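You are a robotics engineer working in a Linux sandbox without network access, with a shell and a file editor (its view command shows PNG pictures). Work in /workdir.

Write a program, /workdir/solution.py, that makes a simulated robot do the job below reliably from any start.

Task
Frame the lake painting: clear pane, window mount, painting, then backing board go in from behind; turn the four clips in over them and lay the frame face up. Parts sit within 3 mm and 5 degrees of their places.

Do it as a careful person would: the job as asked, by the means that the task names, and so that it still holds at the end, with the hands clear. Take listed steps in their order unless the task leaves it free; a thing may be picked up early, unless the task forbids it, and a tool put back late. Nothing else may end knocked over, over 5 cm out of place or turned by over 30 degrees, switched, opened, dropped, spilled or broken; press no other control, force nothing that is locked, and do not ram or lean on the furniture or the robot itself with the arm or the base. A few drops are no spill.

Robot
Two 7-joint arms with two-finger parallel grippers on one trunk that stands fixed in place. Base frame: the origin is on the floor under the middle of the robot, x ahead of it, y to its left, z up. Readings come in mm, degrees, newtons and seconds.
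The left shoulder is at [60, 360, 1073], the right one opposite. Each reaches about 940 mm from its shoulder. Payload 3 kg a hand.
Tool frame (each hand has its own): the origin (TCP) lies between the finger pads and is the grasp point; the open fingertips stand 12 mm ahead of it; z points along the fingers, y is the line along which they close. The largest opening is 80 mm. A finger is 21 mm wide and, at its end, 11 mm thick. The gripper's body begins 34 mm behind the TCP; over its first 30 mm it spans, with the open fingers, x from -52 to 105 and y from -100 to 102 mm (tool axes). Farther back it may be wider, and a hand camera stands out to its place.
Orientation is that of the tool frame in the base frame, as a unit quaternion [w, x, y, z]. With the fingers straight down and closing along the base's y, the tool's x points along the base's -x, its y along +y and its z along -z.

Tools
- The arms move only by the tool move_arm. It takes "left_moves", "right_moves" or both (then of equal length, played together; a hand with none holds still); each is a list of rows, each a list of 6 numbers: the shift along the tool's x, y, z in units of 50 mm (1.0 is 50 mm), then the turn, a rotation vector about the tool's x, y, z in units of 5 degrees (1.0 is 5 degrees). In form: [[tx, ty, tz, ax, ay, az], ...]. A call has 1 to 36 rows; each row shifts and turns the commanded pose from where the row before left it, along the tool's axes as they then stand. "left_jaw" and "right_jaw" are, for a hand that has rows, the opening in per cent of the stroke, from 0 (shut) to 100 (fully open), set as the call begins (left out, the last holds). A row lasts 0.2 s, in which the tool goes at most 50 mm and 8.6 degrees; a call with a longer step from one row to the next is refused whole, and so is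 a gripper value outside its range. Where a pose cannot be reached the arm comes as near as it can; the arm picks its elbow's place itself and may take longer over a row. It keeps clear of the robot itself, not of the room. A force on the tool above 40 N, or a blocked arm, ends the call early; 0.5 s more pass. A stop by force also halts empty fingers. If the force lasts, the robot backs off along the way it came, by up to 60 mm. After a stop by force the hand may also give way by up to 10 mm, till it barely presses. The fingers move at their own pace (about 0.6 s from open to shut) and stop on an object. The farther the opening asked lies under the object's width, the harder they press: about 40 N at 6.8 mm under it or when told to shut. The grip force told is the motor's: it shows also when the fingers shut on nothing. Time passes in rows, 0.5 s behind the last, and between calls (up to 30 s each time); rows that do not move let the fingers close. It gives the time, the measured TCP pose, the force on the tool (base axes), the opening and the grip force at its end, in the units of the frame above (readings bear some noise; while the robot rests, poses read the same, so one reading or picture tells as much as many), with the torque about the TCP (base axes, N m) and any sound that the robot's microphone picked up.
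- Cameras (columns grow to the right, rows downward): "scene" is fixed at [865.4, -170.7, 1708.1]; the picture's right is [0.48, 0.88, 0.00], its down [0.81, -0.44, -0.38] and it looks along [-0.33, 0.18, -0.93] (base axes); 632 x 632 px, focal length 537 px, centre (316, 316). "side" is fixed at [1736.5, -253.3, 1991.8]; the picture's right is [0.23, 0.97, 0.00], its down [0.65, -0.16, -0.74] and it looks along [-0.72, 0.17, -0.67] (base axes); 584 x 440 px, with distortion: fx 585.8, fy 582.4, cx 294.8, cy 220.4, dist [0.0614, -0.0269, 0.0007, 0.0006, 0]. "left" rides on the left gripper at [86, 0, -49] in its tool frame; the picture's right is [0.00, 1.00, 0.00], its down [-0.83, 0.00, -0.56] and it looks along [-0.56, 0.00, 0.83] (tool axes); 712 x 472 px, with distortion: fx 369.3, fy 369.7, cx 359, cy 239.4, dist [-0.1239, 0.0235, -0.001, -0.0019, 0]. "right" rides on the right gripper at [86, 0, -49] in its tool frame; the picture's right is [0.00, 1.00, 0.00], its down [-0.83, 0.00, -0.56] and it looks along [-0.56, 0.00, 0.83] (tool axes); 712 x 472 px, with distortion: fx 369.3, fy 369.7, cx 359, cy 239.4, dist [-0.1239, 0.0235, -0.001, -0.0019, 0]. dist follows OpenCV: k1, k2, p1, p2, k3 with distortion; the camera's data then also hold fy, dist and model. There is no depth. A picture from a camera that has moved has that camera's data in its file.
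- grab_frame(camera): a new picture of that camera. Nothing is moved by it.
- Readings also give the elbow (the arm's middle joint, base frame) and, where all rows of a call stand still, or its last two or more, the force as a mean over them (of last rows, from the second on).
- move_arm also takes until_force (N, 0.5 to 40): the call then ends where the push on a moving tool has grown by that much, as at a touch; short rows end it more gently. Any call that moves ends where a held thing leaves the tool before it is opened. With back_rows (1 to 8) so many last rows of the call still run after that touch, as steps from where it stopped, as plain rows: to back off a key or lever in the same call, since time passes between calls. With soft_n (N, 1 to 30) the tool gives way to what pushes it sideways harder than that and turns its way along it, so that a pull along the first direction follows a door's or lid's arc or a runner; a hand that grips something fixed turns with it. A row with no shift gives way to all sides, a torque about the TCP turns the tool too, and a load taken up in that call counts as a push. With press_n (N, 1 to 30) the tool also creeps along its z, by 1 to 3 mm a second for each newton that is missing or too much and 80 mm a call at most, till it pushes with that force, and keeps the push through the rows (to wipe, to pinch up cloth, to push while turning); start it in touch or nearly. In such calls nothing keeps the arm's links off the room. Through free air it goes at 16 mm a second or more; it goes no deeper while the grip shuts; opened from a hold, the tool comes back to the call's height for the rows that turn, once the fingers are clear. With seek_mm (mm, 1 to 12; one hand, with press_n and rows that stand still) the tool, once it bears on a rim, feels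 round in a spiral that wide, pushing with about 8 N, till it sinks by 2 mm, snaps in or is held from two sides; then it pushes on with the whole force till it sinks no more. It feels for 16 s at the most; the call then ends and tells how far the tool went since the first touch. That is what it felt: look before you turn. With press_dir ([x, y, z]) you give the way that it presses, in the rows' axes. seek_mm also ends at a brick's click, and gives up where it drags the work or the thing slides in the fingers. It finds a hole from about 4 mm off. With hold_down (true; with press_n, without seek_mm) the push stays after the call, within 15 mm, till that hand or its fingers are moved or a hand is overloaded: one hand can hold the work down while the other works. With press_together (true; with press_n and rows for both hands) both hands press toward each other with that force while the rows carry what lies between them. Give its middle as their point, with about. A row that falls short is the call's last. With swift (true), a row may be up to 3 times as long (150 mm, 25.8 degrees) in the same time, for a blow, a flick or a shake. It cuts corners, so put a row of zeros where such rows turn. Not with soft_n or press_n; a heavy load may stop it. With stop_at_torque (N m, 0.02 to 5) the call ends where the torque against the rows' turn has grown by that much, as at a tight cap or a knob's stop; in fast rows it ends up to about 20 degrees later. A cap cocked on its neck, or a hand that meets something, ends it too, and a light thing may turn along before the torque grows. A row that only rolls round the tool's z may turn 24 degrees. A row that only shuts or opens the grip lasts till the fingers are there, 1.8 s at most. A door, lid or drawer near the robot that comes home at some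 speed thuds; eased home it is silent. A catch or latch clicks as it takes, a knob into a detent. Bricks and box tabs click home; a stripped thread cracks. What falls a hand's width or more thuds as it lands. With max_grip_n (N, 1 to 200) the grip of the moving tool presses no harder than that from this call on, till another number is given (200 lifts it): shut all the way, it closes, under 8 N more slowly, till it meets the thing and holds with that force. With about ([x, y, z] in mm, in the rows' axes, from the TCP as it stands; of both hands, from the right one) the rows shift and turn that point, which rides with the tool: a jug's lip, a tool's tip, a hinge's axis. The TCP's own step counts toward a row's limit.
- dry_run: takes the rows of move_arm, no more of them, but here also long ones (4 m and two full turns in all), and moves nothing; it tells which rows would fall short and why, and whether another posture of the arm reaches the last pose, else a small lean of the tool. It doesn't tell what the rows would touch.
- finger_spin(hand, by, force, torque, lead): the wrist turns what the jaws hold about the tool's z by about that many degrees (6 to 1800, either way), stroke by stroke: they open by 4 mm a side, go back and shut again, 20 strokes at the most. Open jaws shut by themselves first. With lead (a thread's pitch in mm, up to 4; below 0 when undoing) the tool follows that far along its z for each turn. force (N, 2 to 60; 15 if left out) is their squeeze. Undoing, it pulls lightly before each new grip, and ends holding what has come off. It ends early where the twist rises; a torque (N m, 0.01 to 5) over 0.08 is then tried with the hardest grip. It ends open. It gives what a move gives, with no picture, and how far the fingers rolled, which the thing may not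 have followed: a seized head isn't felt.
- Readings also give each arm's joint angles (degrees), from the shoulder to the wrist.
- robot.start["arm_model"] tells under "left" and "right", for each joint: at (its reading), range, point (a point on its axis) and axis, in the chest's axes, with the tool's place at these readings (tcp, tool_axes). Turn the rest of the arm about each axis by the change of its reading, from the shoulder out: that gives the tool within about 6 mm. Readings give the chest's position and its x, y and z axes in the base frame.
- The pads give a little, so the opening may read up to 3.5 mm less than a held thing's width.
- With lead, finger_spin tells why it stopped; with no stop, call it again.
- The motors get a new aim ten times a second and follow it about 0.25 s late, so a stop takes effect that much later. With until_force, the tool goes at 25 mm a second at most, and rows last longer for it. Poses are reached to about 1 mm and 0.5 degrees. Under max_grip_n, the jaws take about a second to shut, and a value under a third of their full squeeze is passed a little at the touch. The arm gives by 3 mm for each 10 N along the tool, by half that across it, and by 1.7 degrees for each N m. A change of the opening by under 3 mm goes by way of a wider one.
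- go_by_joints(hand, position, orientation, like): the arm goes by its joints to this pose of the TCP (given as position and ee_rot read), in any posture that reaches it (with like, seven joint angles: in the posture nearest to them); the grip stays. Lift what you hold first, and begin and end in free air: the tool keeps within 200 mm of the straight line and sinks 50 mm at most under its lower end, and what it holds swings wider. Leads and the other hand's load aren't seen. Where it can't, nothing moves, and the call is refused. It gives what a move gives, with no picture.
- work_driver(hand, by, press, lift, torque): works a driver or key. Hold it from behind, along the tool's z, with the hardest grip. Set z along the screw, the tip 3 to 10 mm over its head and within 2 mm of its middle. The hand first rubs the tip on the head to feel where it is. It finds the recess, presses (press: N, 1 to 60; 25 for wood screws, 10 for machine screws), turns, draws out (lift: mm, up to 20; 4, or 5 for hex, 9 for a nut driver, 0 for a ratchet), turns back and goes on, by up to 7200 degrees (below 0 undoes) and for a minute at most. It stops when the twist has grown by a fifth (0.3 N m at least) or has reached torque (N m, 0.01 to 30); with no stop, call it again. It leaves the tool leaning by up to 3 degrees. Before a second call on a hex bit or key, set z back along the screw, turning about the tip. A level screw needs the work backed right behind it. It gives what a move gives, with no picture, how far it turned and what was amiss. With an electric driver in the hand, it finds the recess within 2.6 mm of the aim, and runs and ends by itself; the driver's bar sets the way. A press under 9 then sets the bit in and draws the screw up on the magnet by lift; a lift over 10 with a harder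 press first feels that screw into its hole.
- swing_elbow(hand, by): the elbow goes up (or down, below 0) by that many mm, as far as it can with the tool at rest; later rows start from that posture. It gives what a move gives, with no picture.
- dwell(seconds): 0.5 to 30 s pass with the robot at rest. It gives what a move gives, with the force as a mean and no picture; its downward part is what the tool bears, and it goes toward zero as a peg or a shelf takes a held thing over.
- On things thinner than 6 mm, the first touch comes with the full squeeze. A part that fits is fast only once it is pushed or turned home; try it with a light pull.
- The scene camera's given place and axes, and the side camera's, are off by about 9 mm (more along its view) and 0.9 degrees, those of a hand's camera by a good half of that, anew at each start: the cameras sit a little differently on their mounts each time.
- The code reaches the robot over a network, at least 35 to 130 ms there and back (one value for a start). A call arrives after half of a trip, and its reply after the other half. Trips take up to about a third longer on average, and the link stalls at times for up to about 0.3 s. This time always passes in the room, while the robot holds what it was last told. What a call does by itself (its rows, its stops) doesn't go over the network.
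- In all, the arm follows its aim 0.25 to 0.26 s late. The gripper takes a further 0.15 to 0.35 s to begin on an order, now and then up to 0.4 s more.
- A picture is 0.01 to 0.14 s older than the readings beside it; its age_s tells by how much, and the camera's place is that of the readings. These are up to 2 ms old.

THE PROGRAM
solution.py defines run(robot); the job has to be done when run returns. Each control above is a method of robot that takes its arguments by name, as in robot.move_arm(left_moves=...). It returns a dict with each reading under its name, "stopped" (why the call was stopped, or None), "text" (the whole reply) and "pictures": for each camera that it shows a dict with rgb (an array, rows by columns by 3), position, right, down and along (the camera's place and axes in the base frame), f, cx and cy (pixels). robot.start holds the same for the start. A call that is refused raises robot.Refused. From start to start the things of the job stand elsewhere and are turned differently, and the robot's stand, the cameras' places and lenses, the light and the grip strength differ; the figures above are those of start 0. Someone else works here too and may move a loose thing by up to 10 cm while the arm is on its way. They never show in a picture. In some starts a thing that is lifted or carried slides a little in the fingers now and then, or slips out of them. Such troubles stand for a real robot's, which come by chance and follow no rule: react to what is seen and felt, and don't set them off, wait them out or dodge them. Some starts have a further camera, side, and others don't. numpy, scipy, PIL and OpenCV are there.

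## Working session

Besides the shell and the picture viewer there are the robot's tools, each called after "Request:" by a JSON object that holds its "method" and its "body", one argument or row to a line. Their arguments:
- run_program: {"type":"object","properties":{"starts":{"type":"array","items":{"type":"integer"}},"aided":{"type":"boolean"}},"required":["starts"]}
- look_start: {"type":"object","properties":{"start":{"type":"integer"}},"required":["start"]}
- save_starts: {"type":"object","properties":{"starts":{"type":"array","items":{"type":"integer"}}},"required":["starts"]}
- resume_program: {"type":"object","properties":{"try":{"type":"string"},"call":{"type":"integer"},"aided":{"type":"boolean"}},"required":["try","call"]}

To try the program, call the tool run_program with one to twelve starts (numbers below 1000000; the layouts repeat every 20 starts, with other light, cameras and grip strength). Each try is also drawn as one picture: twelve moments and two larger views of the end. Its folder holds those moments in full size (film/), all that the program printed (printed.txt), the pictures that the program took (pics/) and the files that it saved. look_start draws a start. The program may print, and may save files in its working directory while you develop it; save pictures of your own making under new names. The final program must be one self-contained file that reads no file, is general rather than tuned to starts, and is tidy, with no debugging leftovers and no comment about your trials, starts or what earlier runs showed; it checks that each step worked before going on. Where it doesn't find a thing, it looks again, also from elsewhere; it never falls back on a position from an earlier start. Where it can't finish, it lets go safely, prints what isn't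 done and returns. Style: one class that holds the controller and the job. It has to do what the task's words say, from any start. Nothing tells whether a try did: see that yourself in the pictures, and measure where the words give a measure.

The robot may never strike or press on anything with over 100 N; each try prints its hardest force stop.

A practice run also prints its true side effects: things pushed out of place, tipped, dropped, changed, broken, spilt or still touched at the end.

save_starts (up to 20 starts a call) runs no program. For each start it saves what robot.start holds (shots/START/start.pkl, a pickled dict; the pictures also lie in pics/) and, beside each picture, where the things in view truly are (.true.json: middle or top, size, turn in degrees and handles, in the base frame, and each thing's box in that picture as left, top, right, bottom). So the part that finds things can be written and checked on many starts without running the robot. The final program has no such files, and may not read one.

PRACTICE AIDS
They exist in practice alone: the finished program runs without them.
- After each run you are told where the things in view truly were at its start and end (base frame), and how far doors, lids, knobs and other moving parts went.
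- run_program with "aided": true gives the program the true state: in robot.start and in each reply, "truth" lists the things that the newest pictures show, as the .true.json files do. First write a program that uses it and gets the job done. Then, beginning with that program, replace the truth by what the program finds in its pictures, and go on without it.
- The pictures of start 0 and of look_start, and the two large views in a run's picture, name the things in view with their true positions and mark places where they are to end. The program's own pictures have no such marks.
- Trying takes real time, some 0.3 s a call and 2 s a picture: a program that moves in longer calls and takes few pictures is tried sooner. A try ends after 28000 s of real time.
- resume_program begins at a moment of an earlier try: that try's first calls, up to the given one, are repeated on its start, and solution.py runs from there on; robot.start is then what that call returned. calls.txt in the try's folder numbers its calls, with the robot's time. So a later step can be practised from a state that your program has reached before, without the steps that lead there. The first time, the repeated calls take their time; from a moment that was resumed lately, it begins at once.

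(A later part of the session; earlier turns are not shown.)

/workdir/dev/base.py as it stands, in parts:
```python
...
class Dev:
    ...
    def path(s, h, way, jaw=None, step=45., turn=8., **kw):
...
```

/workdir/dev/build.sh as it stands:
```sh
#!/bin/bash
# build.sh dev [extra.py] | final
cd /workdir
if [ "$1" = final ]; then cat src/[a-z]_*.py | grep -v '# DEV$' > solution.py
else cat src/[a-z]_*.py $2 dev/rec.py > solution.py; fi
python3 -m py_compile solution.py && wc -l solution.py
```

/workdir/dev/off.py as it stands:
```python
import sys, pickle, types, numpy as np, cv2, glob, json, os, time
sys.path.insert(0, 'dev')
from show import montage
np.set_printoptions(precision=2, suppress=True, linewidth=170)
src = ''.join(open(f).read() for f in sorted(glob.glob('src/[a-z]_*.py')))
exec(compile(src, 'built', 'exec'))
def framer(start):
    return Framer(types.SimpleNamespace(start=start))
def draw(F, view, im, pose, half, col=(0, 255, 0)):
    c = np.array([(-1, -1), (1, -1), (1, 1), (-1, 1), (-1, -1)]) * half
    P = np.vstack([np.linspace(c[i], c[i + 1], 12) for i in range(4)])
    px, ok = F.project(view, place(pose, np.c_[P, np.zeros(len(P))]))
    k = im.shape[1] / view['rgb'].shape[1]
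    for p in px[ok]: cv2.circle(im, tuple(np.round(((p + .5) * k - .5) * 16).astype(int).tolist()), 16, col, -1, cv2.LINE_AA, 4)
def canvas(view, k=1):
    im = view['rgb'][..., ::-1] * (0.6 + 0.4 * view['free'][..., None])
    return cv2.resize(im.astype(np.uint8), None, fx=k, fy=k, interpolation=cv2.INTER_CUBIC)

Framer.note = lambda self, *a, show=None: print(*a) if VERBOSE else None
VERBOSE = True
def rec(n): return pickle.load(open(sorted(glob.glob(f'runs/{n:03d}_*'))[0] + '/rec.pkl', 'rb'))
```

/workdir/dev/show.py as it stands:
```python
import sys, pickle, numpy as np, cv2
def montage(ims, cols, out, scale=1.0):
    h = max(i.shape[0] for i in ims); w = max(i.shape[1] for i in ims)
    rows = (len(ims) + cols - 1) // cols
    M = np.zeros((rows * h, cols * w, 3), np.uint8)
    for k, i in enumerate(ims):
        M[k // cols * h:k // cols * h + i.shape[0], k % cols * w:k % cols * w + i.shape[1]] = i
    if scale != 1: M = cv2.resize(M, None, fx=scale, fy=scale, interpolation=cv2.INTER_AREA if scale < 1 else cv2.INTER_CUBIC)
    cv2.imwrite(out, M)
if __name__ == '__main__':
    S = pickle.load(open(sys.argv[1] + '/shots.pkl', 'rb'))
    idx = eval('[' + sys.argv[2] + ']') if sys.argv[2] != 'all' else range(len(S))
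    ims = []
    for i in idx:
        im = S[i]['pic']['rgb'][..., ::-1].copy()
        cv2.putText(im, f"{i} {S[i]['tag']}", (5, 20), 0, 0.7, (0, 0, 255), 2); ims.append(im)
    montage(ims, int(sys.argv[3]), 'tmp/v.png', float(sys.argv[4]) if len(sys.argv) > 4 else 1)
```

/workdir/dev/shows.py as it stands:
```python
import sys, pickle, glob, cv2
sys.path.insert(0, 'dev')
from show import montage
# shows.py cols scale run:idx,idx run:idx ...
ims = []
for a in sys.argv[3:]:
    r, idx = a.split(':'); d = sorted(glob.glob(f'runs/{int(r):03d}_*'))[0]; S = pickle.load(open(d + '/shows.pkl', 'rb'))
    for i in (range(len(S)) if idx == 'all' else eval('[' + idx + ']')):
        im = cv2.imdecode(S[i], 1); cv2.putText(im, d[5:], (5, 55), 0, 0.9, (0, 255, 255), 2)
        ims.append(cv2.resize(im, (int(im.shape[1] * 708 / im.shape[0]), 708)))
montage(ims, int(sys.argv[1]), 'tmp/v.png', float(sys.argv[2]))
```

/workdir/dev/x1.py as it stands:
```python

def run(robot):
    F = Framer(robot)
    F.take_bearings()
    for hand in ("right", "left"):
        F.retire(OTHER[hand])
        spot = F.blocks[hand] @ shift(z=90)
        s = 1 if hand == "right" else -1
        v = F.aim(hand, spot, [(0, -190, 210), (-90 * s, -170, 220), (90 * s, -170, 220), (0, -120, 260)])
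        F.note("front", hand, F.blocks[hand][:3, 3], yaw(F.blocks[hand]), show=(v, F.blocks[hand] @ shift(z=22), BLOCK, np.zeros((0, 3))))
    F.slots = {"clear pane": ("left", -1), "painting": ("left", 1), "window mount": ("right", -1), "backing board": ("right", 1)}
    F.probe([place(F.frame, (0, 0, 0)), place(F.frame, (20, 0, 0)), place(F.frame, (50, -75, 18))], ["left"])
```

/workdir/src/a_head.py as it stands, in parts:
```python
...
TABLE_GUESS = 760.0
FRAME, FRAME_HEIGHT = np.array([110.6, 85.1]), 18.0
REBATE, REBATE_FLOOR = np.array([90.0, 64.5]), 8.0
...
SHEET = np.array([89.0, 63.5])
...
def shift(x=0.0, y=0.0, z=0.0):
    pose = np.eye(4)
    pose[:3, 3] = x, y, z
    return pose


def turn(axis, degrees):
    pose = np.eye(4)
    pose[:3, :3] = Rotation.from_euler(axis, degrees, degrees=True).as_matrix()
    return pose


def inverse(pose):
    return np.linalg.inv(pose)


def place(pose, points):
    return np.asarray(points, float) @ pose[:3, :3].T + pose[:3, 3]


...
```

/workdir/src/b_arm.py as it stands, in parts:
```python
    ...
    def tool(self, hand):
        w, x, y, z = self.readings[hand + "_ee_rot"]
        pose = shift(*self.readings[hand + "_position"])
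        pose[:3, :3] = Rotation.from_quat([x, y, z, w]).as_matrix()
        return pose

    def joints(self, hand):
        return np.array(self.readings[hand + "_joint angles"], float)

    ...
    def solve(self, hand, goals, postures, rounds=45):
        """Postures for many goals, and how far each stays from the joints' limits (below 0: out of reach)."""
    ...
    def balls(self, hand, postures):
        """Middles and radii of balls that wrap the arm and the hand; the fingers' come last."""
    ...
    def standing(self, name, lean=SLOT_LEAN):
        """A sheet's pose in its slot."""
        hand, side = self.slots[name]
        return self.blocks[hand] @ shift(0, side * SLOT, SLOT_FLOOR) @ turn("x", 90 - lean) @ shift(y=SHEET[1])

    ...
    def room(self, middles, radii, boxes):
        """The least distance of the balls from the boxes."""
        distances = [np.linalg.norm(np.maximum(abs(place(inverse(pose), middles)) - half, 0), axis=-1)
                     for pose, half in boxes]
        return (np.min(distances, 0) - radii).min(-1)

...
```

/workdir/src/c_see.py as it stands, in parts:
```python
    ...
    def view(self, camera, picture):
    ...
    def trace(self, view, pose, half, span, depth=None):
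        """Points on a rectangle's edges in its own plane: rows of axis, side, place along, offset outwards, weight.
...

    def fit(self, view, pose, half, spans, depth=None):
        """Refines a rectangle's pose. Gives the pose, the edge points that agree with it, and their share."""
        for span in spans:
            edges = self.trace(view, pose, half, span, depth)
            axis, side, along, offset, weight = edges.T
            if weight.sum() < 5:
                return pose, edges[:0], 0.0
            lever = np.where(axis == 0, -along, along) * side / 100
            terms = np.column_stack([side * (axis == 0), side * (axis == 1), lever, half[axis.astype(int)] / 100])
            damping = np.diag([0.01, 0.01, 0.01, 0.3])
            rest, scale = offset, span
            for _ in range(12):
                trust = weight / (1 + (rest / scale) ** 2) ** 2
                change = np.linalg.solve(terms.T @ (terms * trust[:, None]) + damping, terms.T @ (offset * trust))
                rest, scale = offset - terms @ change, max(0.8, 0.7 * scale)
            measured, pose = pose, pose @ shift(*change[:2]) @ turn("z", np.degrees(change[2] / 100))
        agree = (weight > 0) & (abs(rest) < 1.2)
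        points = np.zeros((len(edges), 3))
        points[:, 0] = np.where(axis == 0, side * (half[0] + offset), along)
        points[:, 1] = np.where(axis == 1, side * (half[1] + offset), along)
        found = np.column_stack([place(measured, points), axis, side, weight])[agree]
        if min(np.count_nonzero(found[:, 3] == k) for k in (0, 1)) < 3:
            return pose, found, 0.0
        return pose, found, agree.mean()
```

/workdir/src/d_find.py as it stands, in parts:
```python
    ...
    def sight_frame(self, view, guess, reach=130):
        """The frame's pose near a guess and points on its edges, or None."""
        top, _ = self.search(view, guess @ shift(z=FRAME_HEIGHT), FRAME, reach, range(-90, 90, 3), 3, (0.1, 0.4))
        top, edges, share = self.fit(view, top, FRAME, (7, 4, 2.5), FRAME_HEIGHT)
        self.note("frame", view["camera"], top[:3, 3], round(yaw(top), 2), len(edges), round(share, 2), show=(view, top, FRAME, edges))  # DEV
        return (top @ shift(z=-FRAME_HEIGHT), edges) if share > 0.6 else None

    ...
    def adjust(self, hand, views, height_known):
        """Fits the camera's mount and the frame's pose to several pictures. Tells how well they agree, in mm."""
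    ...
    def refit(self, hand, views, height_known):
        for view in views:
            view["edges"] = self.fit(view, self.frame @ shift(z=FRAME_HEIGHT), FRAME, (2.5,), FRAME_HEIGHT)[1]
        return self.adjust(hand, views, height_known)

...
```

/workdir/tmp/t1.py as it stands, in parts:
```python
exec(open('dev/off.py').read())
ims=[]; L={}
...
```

View /workdir/tmp/v.png

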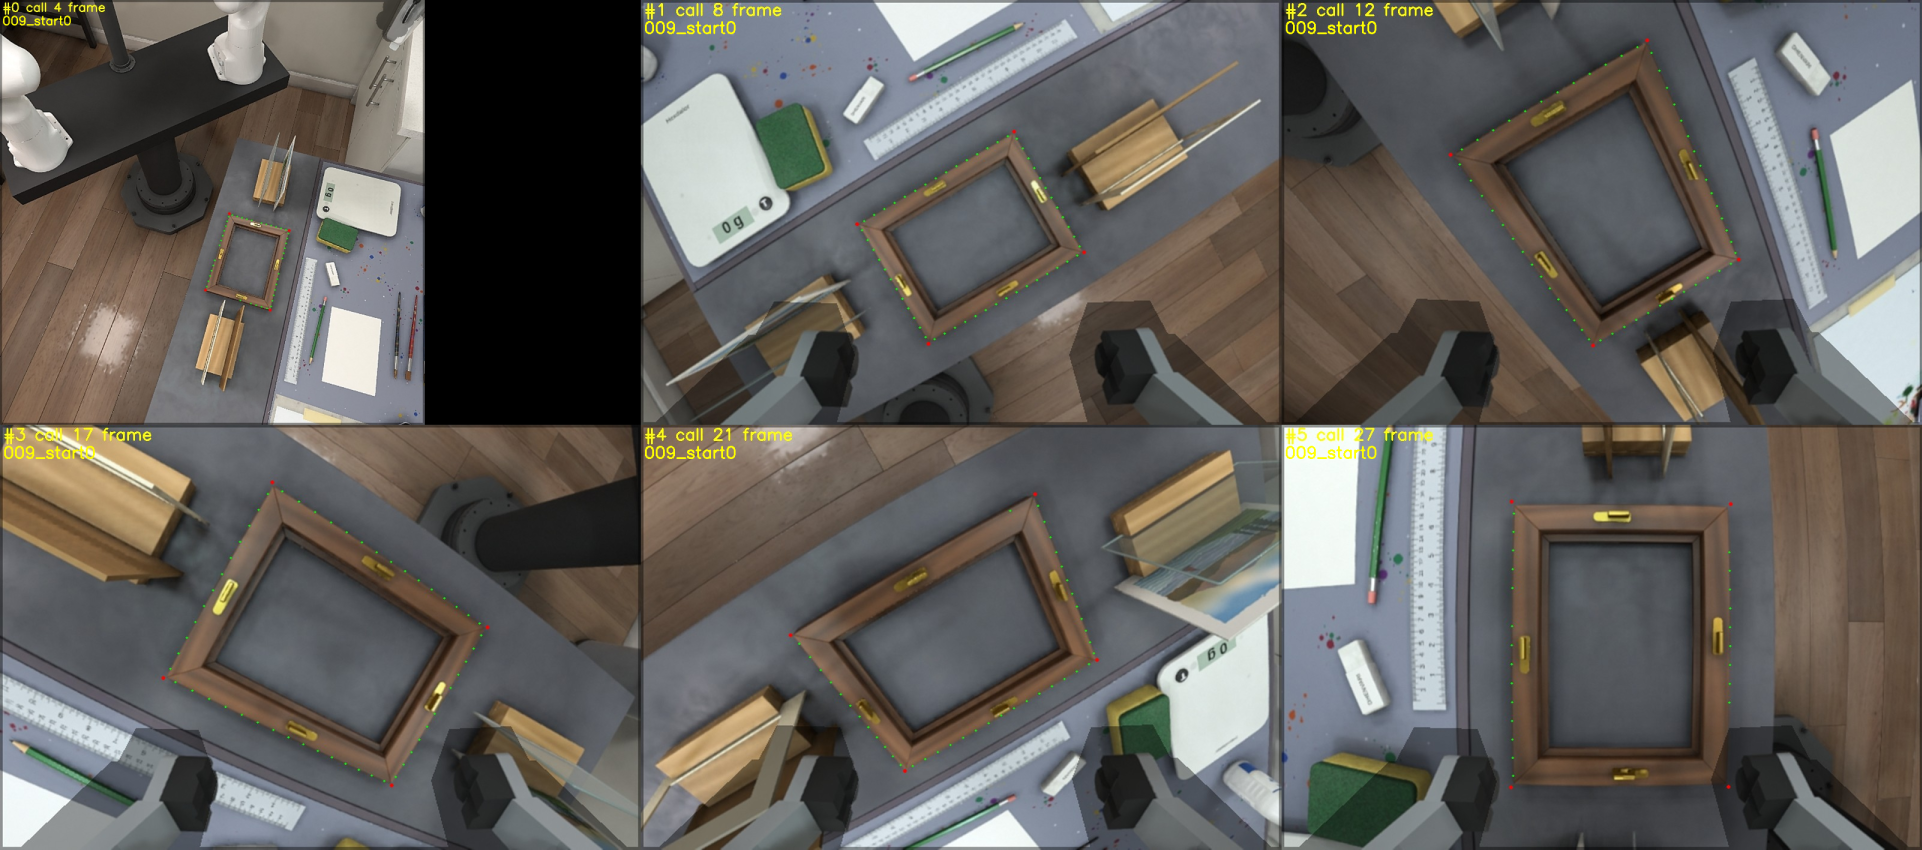

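```bash
cd /workdir; python3 - <<'E'
p='src/c_see.py'; s=open(p).read()
a=s.index('    def fit(')
s=s[:a]+'''    def fit(self, view, pose, half, spans, depth=None):
        """Refines a rectangle's pose. Gives the pose, the edge points that agree with it, and their share."""
        size = 1.0
        for span in spans:
            measured, seeming = pose, half * size
            edges = self.trace(view, pose, seeming, span, depth)
            axis, side, along, offset, weight = edges.T
            if weight.sum() < 5:
                return pose, np.zeros((0, 6)), 0.0
            extent = seeming[axis.astype(int)]
            lever = np.where(axis == 0, -along, along) * side / 100
            terms = np.column_stack([side * (axis == 0), side * (axis == 1), lever, extent / 100])
            rest, scale = offset, 1.5 * span
            for _ in range(14):
                trust = weight / (1 + (rest / scale) ** 2) ** 2
                normal = terms.T @ (terms * trust[:, None]) + np.diag([0.01, 0.01, 0.01, 0.1])
                change = np.linalg.solve(normal, terms.T @ (offset * trust))
                rest, scale = offset - terms @ change, max(0.8, 0.75 * scale)
            pose = pose @ shift(*change[:2]) @ turn("z", np.degrees(change[2] / 100))
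            size = np.clip(size + change[3] / 100, 0.93, 1.07)
        agree = (weight > 0) & (abs(rest) < 1.2)
        across = side * (extent + offset)
        points = np.column_stack([np.where(axis == 0, across, along), np.where(axis == 1, across, along), 0 * along])
        found = np.column_stack([place(measured, points), axis, side, weight])[agree]
        both_ways = min(np.count_nonzero(found[:, 3] == k) for k in (0, 1)) >= 3
        return pose, found, agree.mean() * both_ways

'''
open(p,'w').write(s)
p='dev/off.py'; s=open(p).read()
s+='''
def views(n):
    R = rec(n); F = framer(R['start']); V = []
    for k, (name, kw, o) in enumerate(R['log']):
        if isinstance(o, str): continue
        if name == 'grab_frame':
            v = F.view(kw['camera'], o['pictures'][kw['camera']]); v.update(call=k + 1, truth=o.get('truth'), readings=dict(F.readings)); V.append(v)
        elif name != 'dry_run': F.readings.update(o)
    return F, V
'''
open(p,'w').write(s)
E
python3 - <<'E'
exec(open('dev/off.py').read())
F,V=views(9); F.frame=shift(673,25,760)@turn('z',-45)
W=V[1:6]
for v in W: v['edges']=F.sight_frame(v,F.frame)[1]
print(F.adjust('left',W,False)); print(F.refit('left',W,False)); print(F.refit('left',W,False))
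F.frame[2,3]=760; print(F.refit('left',W,True))
for v in W: F.sight_frame(v,F.frame)
E
```

```text
frame left [669.45  16.88 778.  ] -44.9 54 1.0
frame left [679.73  19.65 778.  ] -44.82 54 1.0
frame left [669.43  30.51 778.  ] -44.89 51 0.98
frame left [677.19  31.33 778.  ] -44.82 39 0.72
frame left [665.83  24.41 778.  ] -44.9 48 1.0
adjust left [-3.2  -4.64 -6.4   0.15 -0.39  0.05  0.67 -0.71 -0.53  0.06  0.28] [672.97  24.02 759.47] -44.938973915370234 [0.1  0.21]
0.2147194567682317
adjust left [-3.27 -4.62 -6.25  0.15 -0.38  0.09  0.01  0.02 -0.13 -0.03  0.27] [672.98  24.03 759.34] -44.97014058028326 [0.04 0.21]
0.21242047111917242
adjust left [-3.26 -4.61 -6.26  0.16 -0.38  0.07 -0.   -0.01  0.    0.02  0.28] [672.98  24.02 759.35] -44.94571659826733 [0.05 0.21]
0.2106393689254931
adjust left [-3.01 -4.54 -6.72  0.15 -0.41  0.11 -0.05 -0.04 -0.   -0.05  0.21] [672.91  24.03 760.  ] -44.99595731471037 [0.1  0.23]
0.22800582100112884
frame left [672.94  23.96 778.  ] -44.99 54 1.0
frame left [672.94  24.07 778.  ] -45.0 54 1.0
frame left [673.05  24.01 778.  ] -45.0 53 0.98
frame left [672.81  24.08 778.  ] -44.97 39 0.72
frame left [672.81  24.04 778.  ] -45.0 50 1.0
```

```bash
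cd /workdir; sed -i 's/np.array(\[110.6, 85.1\])/np.array([110.9, 85.4])/' src/a_head.py; dev/build.sh dev dev/x1.py
```

```text
787 solution.py
```

Request:
{"method": "run_program", "body": {
  "starts": [0,1,13],
  "aided": true
}}

```text
start 0: the program ran to its end; ended at 146 s after 106 calls; force stops 0; side effects: none; picture: runs/010_start0/film.png
truly, at the start (base frame, mm): picture frame middle [673.0, 25.0, 769.0], turned -45.0 degrees; clear pane middle [491.0, 190.0, 829.0], turned -43.0 degrees; window mount middle [813.0, -158.0, 829.0], turned -44.0 degrees; lake painting middle [521.0, 223.0, 829.0], turned -43.0 degrees; backing board middle [843.0, -126.0, 829.0], turned -44.0 degrees; kitchen scale tare button middle [650.0, 289.0, 779.0], slid to -0.0 (shut 0.0, open 2.0); slotted block middle [503.0, 204.0, 771.0], turned -43.0 degrees; kitchen scale middle [672.0, 389.0, 769.0], turned -45.0 degrees; sponge middle [728.0, 271.0, 776.0]; left frame clip middle [599.0, 93.0, 782.0], turned to 0.0 degrees (shut 0.0, open 90.0); front frame clip middle [723.0, 81.0, 782.0], turned to 0.0 degrees (shut 0.0, open 90.0); back frame clip middle [623.0, -31.0, 782.0], turned to 0.0 degrees (shut 0.0, open 90.0); eraser middle [810.0, 202.0, 766.0], turned -20.0 degrees; water mister trigger middle [807.0, 603.0, 940.0], turned to -0.0 degrees (shut 0.0, open 20.0); water mister middle [799.0, 573.0, 872.0], turned -105.0 degrees; right frame clip middle [747.0, -43.0, 782.0], turned to 0.0 degrees (shut 0.0, open 90.0)
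truly, at the end (base frame, mm): picture frame middle [673.0, 25.0, 769.0], turned -45.0 degrees; clear pane middle [491.0, 190.0, 829.0], turned -43.0 degrees; window mount middle [812.0, -166.0, 829.0], turned -44.0 degrees; lake painting middle [521.0, 223.0, 829.0], turned -43.0 degrees; backing board middle [843.0, -126.0, 829.0], turned -44.0 degrees; back frame clip middle [623.0, -31.0, 782.0], turned to 0.0 degrees (shut 0.0, open 90.0); right frame clip middle [747.0, -43.0, 782.0], turned to 0.0 degrees (shut 0.0, open 90.0); front frame clip middle [723.0, 81.0, 782.0], turned to 0.0 degrees (shut 0.0, open 90.0); left frame clip middle [599.0, 93.0, 782.0], turned to 0.0 degrees (shut 0.0, open 90.0); slotted block middle [826.0, -144.0, 771.0], turned -44.0 degrees; steel ruler middle [863.0, 71.0, 761.0], turned -43.0 degrees; pencil middle [909.0, 88.0, 763.0], turned -48.0 degrees; slotted block middle [503.0, 204.0, 771.0], turned -43.0 degrees; eraser middle [810.0, 202.0, 766.0], turned -20.0 degrees; sponge middle [728.0, 271.0, 776.0]; kitchen scale tare button middle [650.0, 289.0, 779.0], slid to -0.0 (shut 0.0, open 2.0)
truly, parts that move: kitchen scale tare button slides from 0 (shut) to 2 (open) mm: -0 at the start, -0 to -0 on the way, -0 at the end; left frame clip turns from 0 (shut) to 90 (open) degrees: 0 at the start, 0 to 0 on the way, 0 at the end; front frame clip turns from 0 (shut) to 90 (open) degrees: 0 at the start, 0 to 0 on the way, 0 at the end; back frame clip turns from 0 (shut) to 90 (open) degrees: 0 at the start, 0 to 0 on the way, 0 at the end; water mister trigger turns from 0 (shut) to 20 (open) degrees: -0 at the start, -0 to -0 on the way, -0 at the end; right frame clip turns from 0 (shut) to 90 (open) degrees: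 0 at the start, 0 to 0 on the way, 0 at the end

start 1: the program ran to its end; ended at 105 s after 73 calls; force stops 0; side effects: none; picture: runs/010_start1/film.png
truly, at the start (base frame, mm): 
truly, at the end (base frame, mm): 
ec(robot))
    ~~~~^^^^^^^^^^^^^
  File "solution.py", line 723, in run
    F.probe([place(F.frame, (0, 0, 0)), place(F.frame, (20, 0, 0)), place(F.frame, (50, -75, 18))], ["left"])
    ~~~~~~~^^^^^^^^^^^^^^^^^^^^^^^^^^^^^^^^^^^^^^^^^^^^^^^^^^^^^^^^^^^^^^^^^^^^^^^^^^^^^^^^^^^^^^^^^^^^^^^^^^
  File "solution.py", line 671, in probe
    hand, index = self.reach(ways, costs, hands)
                  ~~~~~~~~~~^^^^^^^^^^^^^^^^^^^^
  File "solution.py", line 379, in reach
    raise RuntimeError("no arm has a free way to where it is needed")
RuntimeError: no arm has a free way to where it is needed

start 13: the program ran to its end; ended at 138 s after 99 calls; force stops 0; side effects: none; picture: runs/010_start13/film.png
truly, at the start (base frame, mm): 
truly, at the end (base frame, mm): 
truly, parts that move: back frame clip turns from 0 (shut) to 90 (open) degrees: 0 at the start, 0 to 0 on the way, 0 at the end; right frame clip turns from 0 (shut) to 90 (open) degrees: 0 at the start, 0 to 0 on the way, 0 at the end; front frame clip turns from 0 (shut) to 90 (open) degrees: 0 at the start, 0 to 0 on the way, 0 at the end; left frame clip turns from 0 (shut) to 90 (open) degrees: 0 at the start, 0 to 0 on the way, 0 at the end; kitchen scale tare button slides from 0 (shut) to 2 (open) mm: -0 at the start, -0 to -0 on the way, -0 at the end
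```

```bash
cd /workdir; for r in runs/01[0-2]_*; do echo == $r; grep -v "reach\|frame left\|frame right" $r/notes.txt | cut -c1-200 | head -30; done
```

```text
== runs/010_start0
[4 t=6] frame scene [693.13  31.66 778.  ] -45.60 44 0.81 #0
[27 t=41] adjust left [-3.93 -4.07 -6.2   0.25 -0.27  0.18  5.16  4.9  -0.73 -0.19  0.02] [673.02  24.09 759.27] -45.06 [0.08 0.2 ]
[27 t=41] adjust left [-3.85 -3.98 -6.31  0.26 -0.28  0.21 -0.03  0.01  0.04 -0.02  0.04] [673.01  24.11 759.31] -45.08 [0.1  0.15]
[31 t=46] block left [503.44 203.27 781.31] -42.74 0.54 30 1.00 #6
[34 t=49] block left [503.55 203.29 781.31] -42.74 0.60 30 1.00 #7
[59 t=87] adjust right [ 2.99  3.34 -1.63 -0.09 -0.26 -0.22 -4.08  0.41  0.01  0.2  -0.05] [672.64  24.65 759.32] -45.24 [0.11 0.29]
[59 t=87] adjust right [ 2.99  3.31 -1.49 -0.09 -0.27 -0.22 -0.01  0.    0.01  0.   -0.11] [672.63  24.66 759.33] -45.24 [0.16 0.35]
[63 t=92] block right [ 825.38 -144.    781.33] -43.86 0.44 30 1.00 #13
[66 t=95] block right [ 825.6  -144.32  781.33] -43.87 0.59 28 0.93 #14
[70 t=100] front right [ 825.6  -144.32  759.33] -43.87 #15
[75 t=107] front left [503.55 203.29 759.31] -42.74 #16
[83]    stop move_arm: stopped in row 8 (left hand): the force on the tool changed by as much as was asked; the commanded pose now li
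[85]    stop move_arm: stopped in row 3 (left hand): the force on the tool changed by as much as was asked; the commanded pose now li
[86 t=122] probe left [672.63  24.66 759.33] 0.57 [-0.4, -0.5, -0.6] -12.00
[91]    stop move_arm: stopped in row 8 (left hand): the force on the tool changed by as much as was asked; the commanded pose now li
[93]    stop move_arm: stopped in row 3 (left hand): the force on the tool changed by as much as was asked; the commanded pose now li
[95]    stop move_arm: stopped in row 2 (left hand): the force on the tool changed by as much as was asked; the commanded pose now li
[96 t=134] probe left [686.72  10.46 759.33] 0.57 [0.6, -0.3, 0.2] -12.00
[101]    stop move_arm: stopped in row 9 (left hand): the force on the tool changed by as much as was asked; the commanded pose now li
[103]    stop move_arm: stopped in row 2 (left hand): the force on the tool changed by as much as was asked; the commanded pose now li
[104 t=144] probe left [654.59 -63.66 777.33] 0.37 [0.6, 0.3, 0.5] -12.00
== runs/010_start1
[4 t=4] frame scene [816.08   7.8  778.  ] -92.77 53 0.98 #0
[24 t=34] adjust left [ 1.15  2.7   5.56 -0.03 -0.18  0.11 -2.26 -1.79 -0.88 -0.1   0.03] [780.76   1.66 759.12] -92.10 [0.16 0.29]
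[24 t=34] adjust left [ 1.08  2.7   5.54 -0.04 -0.17  0.17 -0.01 -0.03  0.07 -0.05  0.02] [780.74   1.67 759.19] -92.15 [0.14 0.3 ]
[28 t=39] block left [755.04 255.05 781.19] -94.30 0.37 30 1.00 #6
[31 t=42] block left [754.88 255.13 781.19] -94.31 0.45 30 1.00 #7
[57 t=82] adjust right [ 0.52 -1.61 11.17 -0.11 -0.31  0.53 -1.31 -0.25  0.   -0.51 -0.  ] [781.04   1.49 759.2 ] -92.42 [0.2  0.38]
[57 t=82] adjust right [ 0.6  -1.75 11.06 -0.14 -0.32  0.56 -0.02  0.02  0.01 -0.02  0.02] [781.06   1.51 759.2 ] -92.44 [0.15 0.35]
[61 t=88] block right [ 737.68 -240.99  781.2 ] -54.45 0.43 30 1.00 #13
[64 t=91] block right [ 737.6  -240.54  781.2 ] -54.44 0.60 30 1.00 #14
[68 t=96] front right [ 737.6  -240.54  759.2 ] -54.44 #15
[72 t=102] front left [754.88 255.13 759.19] -94.31 #16
Traceback (most recent call last):
  File "solution.py", line 780, in run
    _run(_Rec(robot))
    ~~~~^^^^^^^^^^^^^
  File "solution.py", line 723, in run
    F.probe([place(F.frame, (0, 0, 0)), place(F.frame, (20, 0, 0)), place(F.frame, (50, -75, 18))], ["left"])
    ~~~~~~~^^^^^^^^^^^^^^^^^^^^^^^^^^^^^^^^^^^^^^^^^^^^^^^^^^^^^^^^^^^^^^^^^^^^^^^^^^^^^^^^^^^^^^^^^^^^^^^^^^
  File "solution.py", line 671, in probe
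    raise RuntimeError("no arm has a free way to where it is needed")
RuntimeError: no arm has a free way to where it is needed

== runs/010_start13
[4 t=6] frame scene [ 550.81 -118.16  778.  ] -46.78 46 0.85 #0
[25 t=37] adjust left [-1.3   3.79 -9.33  0.19 -0.62 -0.26 -2.62 -4.27 -0.46  0.24  0.02] [ 564.99 -118.23  759.54] -45.95 [0.08 0.19]
[25 t=37] adjust left [-1.28  3.78 -9.37  0.18 -0.63 -0.22  0.03  0.01  0.04 -0.03  0.02] [ 565.01 -118.24  759.58] -45.98 [0.09 0.23]
[28 t=42] block left [390.88  51.82 781.58] -30.11 0.67 30 1.00 #6
[31 t=44] block left [391.24  51.95 781.58] -30.12 0.61 30 1.00 #7
[53 t=78] adjust right [ 1.58  4.42 -2.61 -0.22  0.14  0.3   2.24 -5.48  0.   -0.25  0.08] [ 565.39 -118.25  759.58] -46.66 [0.1  0.22]
[53 t=78] adjust right [ 1.51  4.48 -2.52 -0.2   0.15  0.34 -0.    0.    0.   -0.05  0.06] [ 565.39 -118.25  759.58] -46.71 [0.04 0.21]
[57 t=83] block right [ 753.12 -254.74  781.58] -12.93 0.63 22 0.73 #13
[60 t=86] block right [ 746.1  -256.98  781.58] -12.98 0.61 30 1.00 #14
[64 t=92] front right [ 746.1  -256.98  759.58] -12.98 #15
[70 t=102] front left [391.24  51.95 759.58] -30.12 #16
[78]    stop move_arm: stopped in row 9 (left hand): the force on the tool changed by as much as was asked; the commanded pose now li
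[80]    stop move_arm: stopped in row 2 (left hand): the force on the tool changed by as much as was asked; the commanded pose now li
[82]    stop move_arm: stopped in row 2 (left hand): the force on the tool changed by as much as was asked; the commanded pose now li
[84]    stop move_arm: stopped in row 3 (left hand): the force on the tool changed by as much as was asked; the commanded pose now li
[85 t=121] probe left [ 565.39 -118.25  759.58] 0.42 [-0.3, 0.3, 0.5] -12.00
[90]    stop move_arm: stopped in row 9 (left hand): the force on the tool changed by as much as was asked; the commanded pose now li
[91 t=129] probe left [ 579.1  -132.81  759.58] 0.42 [0.0, 1.3, 0.0] -12.00
[96]    stop move_arm: stopped in row 11 (left hand): the force on the tool changed by as much as was asked; the commanded pose now l
[97 t=136] probe left [ 545.08 -206.07  777.58] 0.42 [0.3, -0.4, 0.1] -12.00
```

```bash
cd /workdir; python3 - <<'E'
p='dev/off.py'; s=open(p).read()
s=s.replace("def rec(n): return pickle.load(open(sorted(glob.glob(f'runs/{n:03d}_*'))[0] + '/rec.pkl', 'rb'))","def rdir(n): return glob.glob('runs/%03d_start%s' % (int(str(n).split('.')[0]), (str(n).split('.') + ['*'])[1]))[0]\ndef rec(n): return pickle.load(open(rdir(n) + '/rec.pkl', 'rb'))")
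open(p,'w').write(s)
p='dev/shows.py'; s=open(p).read()
s=s.replace("d = sorted(glob.glob(f'runs/{int(r):03d}_*'))[0]","d = glob.glob('runs/%03d_start%s' % (int(r.split('.')[0]), (r.split('.') + ['*'])[1]))[0]")
open(p,'w').write(s)
E
python3 - <<'E'
exec(open('dev/off.py').read())
R=rec('10.0'); last=None
for k,(n,kw,o) in enumerate(R['log']):
    if isinstance(o,str): continue
    T=o.get('truth'); T=T['things'] if isinstance(T,dict) else T
    m=[(t['centre'],t['tilt']) for t in T or [] if t['name']=='window mount']
    if m and m!=last: print(k+1,n,m); last=m
    if 58<k<78: print(k+1,n,kw.get('hand'),o.get('right_position'),o.get('left_position'),o.get('right_contact_force'),o.get('sound'))
print(R['log'][5][2].keys())
E
python3 dev/shows.py 3 0.6 10.0:7,14,15,16 10.1:15,16 10.13:13,15,16
```

```text
1 go_by_joints [([813.0, -158.0, 829.0], 86)]
60 go_by_joints right [764.9, -19.2, 1036.7] [458.9, 520.5, 1129.4] [-0.2, -0.8, -0.1] None
61 go_by_joints right [816.7, -130.6, 1152.7] [459.0, 520.7, 1129.3] [-0.1, -1.0, 0.1] None
62 dwell None [816.7, -130.7, 1152.8] [458.6, 521.1, 1129.4] [0.5, -0.2, -0.4] None
63 grab_frame None None None None None
64 go_by_joints right [792.7, -122.4, 1032.8] [458.6, 521.0, 1129.4] [0.2, 0.0, -0.1] None
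65 dwell None [793.1, -122.6, 1032.9] [458.7, 521.0, 1129.4] [0.3, 0.4, 0.4] None
66 grab_frame None None None None None
67 go_by_joints right [768.2, -164.1, 1026.1] [458.8, 520.8, 1129.4] [0.5, -0.1, 0.3] None
68 go_by_joints right [738.6, -202.5, 1019.4] [458.7, 520.8, 1129.4] [-0.5, -0.5, -0.8] None
69 dwell None [738.6, -202.7, 1019.2] [458.7, 521.0, 1129.4] [-0.3, 0.6, 0.7] None
70 grab_frame None None None None None
71 go_by_joints right [458.8, -521.0, 1130.6] [458.2, 521.0, 1129.2] [0.0, 0.1, 0.0] None
72 go_by_joints left [459.0, -520.9, 1129.6] [505.6, 319.3, 1074.6] [0.7, -1.0, 0.2] None
73 go_by_joints left [458.7, -521.3, 1129.6] [450.0, 112.7, 1018.4] [0.3, -1.1, 0.0] None
74 dwell None [459.0, -520.8, 1129.6] [450.0, 112.7, 1018.4] [0.7, 0.4, -0.3] None
75 grab_frame None None None None None
76 move_arm None [459.0, -520.9, 1129.6] [450.0, 112.9, 1018.5] [-0.3, 0.7, 0.2] None
77 go_by_joints left [459.0, -520.9, 1129.7] [518.5, 7.3, 977.2] [-0.8, 1.0, 0.9] None
78 go_by_joints left [459.0, -521.0, 1129.7] [672.8, 24.7, 820.0] [0.7, -0.2, 0.2] None
98 move_arm [([812.0, -166.0, 829.0], 94)]
dict_keys(['stopped', 'text', 'clock', 'left_position', 'left_ee_rot', 'left_contact_force', 'left_torque', 'left_finger_gap', 'left_grasp_force', 'left_joint angles', 'left_elbow', 'right_position', 'right_ee_rot', 'right_contact_force', 'right_torque', 'right_finger_gap', 'right_grasp_force', 'right_joint angles', 'right_elbow', 'chest position', 'chest axes', 'truth', 'pictures'])
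```

View /workdir/tmp/v.png

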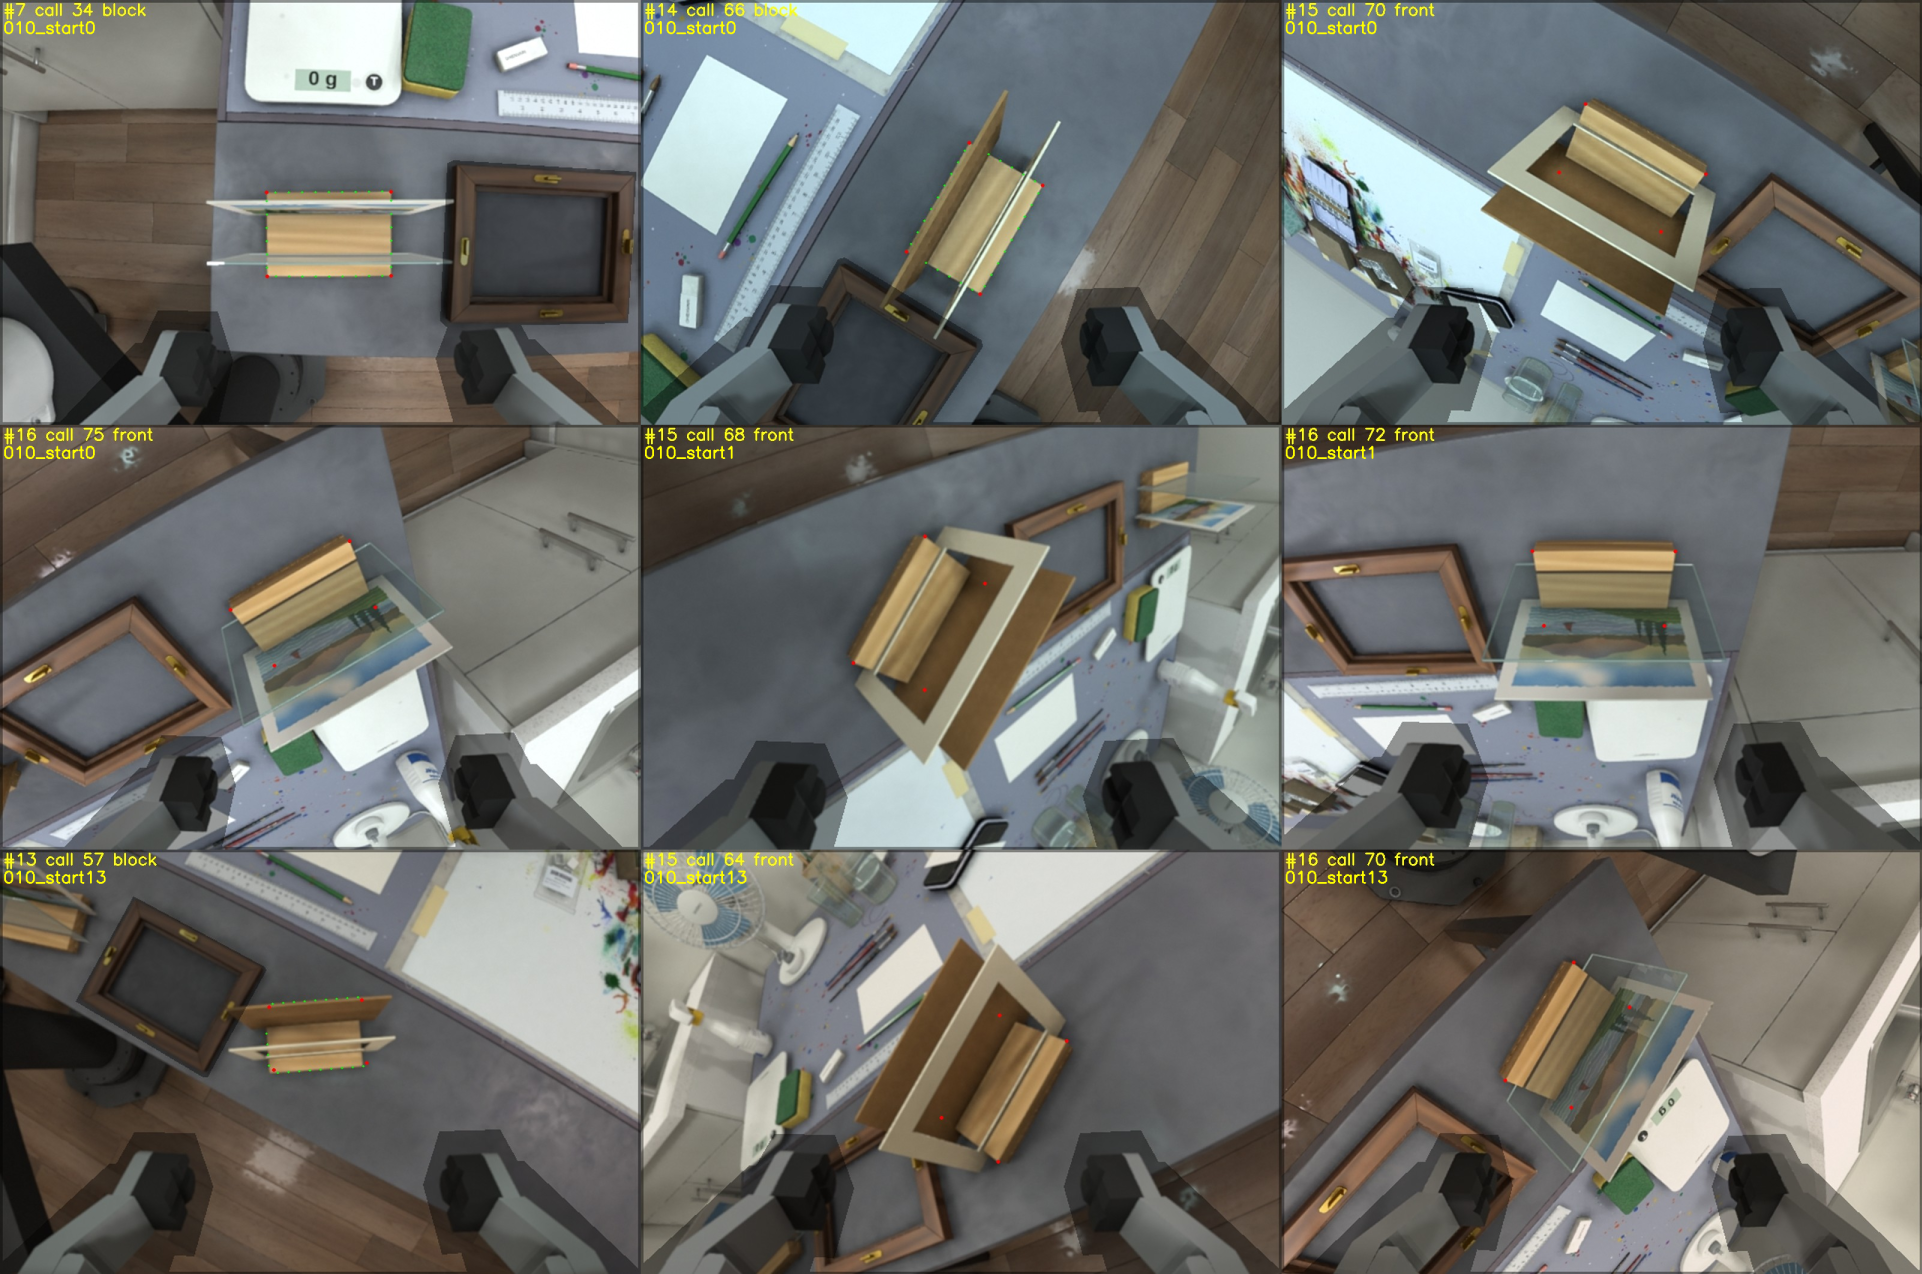

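```bash
cd /workdir; python3 - <<'E'
exec(open('dev/off.py').read())
R=rec('10.0'); F=framer(R['start'])
F.frame=shift(672.6,24.6,760)@turn('z',-45); F.blocks={'right':shift(825.6,-144.3,760)@turn('z',-43.9),'left':shift(503.5,203.3,760)@turn('z',-42.7)}
F.slots = {"clear pane": ("left", -1), "painting": ("left", 1), "window mount": ("right", -1), "backing board": ("right", 1)}
S=F.standing('window mount'); q0=None
for k,(n,kw,o) in enumerate(R['log']):
    if isinstance(o,str) or n in('grab_frame','dry_run'): continue
    F.readings.update(o); q=F.joints('left')
    if k>74 and n!='dwell':
        Q=np.linspace(q0,q,20); m,r=F.balls('left',Q); d=F.room(m,r,[(S,(*SHEET,2))])
        T=inverse(F.frame)@F.tool('left')
        print(k+1,n,T[:3,3],'x',T[:3,0],'min',d.min().round(1),'end',d[-1].round(1), 'corner in tool',place(inverse(F.tool('left'))@S,(-89,63.5,0)))
    q0=q
E
python3 - <<'E'
import cv2,glob,sys
sys.path.insert(0,'/workdir/dev')
from show import montage
fs=sorted(glob.glob('/workdir/runs/010_start0/film/*'))[-3:]
montage([cv2.imread(f) for f in fs],3,'/workdir/tmp/v.png'); print(fs)
E
```

```text
76 move_arm [-219.84  -94.96  258.5 ] x [-0.37 -0.93 -0.07] min 296.5 end 296.7 corner in tool [-188.65 -335.78   28.69]
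77 go_by_joints [ -96.73 -121.2   217.2 ] x [-0.23 -0.97  0.1 ] min 196.2 end 196.2 corner in tool [-153.88 -212.57   52.05]
78 go_by_joints [ 0.07  0.21 60.  ] x [-0.26 -0.97  0.  ] min 37.4 end 37.4 corner in tool [  -9.43 -141.06  -72.83]
80 move_arm [ 0.14  0.   39.  ] x [-0.26 -0.97  0.  ] min 37.1 end 37.6 corner in tool [  -9.53 -141.11  -93.56]
81 move_arm [-0.07  0.92 24.  ] x [-0.27 -0.96 -0.  ] min 37.2 end 37.2 corner in tool [ -10.89 -141.01 -109.09]
83 move_arm [-0.92 -0.92 12.  ] x [-0.26 -0.97 -0.  ] min 37.6 end 37.9 corner in tool [ -11.7  -141.78 -120.64]
85 move_arm [ 0.21 -0.78 11.9 ] x [-0.26 -0.97 -0.  ] min 37.1 end 37.1 corner in tool [ -11.27 -140.73 -120.74]
87 move_arm [-1.27  0.14 39.8 ] x [-0.25 -0.97 -0.  ] min 37.1 end 38.7 corner in tool [  -9.54 -142.47  -92.84]
88 move_arm [20.44  0.78 40.6 ] x [-0.26 -0.96  0.  ] min 19.5 end 19.5 corner in tool [  -4.05 -121.8   -91.81]
89 move_arm [20.36 -1.13 23.7 ] x [-0.26 -0.97 -0.  ] min 17.9 end 17.9 corner in tool [  -6.39 -120.96 -109.19]
91 move_arm [19.3  -0.07 12.  ] x [-0.26 -0.97 -0.  ] min 17.5 end 19.6 corner in tool [  -5.44 -122.18 -120.97]
93 move_arm [19.3  -0.07 11.9 ] x [-0.26 -0.97 -0.  ] min 19.6 end 19.6 corner in tool [  -5.44 -122.18 -121.07]
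95 move_arm [19.3  -0.07 11.9 ] x [-0.26 -0.97 -0.  ] min 19.6 end 19.6 corner in tool [  -5.44 -122.18 -121.07]
97 move_arm [21.    0.35 37.8 ] x [-0.25 -0.97  0.01] min 18.7 end 18.7 corner in tool [  -2.83 -121.32  -94.45]
98 move_arm [ 49.07 -75.52  58.7 ] x [-0.26 -0.97 -0.  ] min 1.7 end 34.0 corner in tool [-70.51 -73.89 -74.14]
99 move_arm [ 49.92 -74.39  42.9 ] x [-0.26 -0.97  0.  ] min 31.4 end 31.4 corner in tool [-69.16 -73.5  -89.84]
101 move_arm [ 49.99 -75.59  29.7 ] x [-0.26 -0.97 -0.  ] min 31.4 end 31.8 corner in tool [ -70.35  -72.92 -103.14]
103 move_arm [ 50.2  -75.52  29.7 ] x [-0.26 -0.97 -0.  ] min 31.8 end 31.9 corner in tool [ -70.23  -72.74 -103.14]
105 move_arm [ 49.85 -75.17  57.6 ] x [-0.26 -0.97  0.  ] min 31.9 end 33.8 corner in tool [-69.93 -73.37 -75.14]
106 move_arm [ 49.57 -75.17  76.  ] x [-0.25 -0.97 -0.  ] min 33.5 end 33.5 corner in tool [-69.41 -74.63 -56.17]
['/workdir/runs/010_start0/film/09_111s.png', '/workdir/runs/010_start0/film/10_134s.png', '/workdir/runs/010_start0/film/11_146s.png']
```

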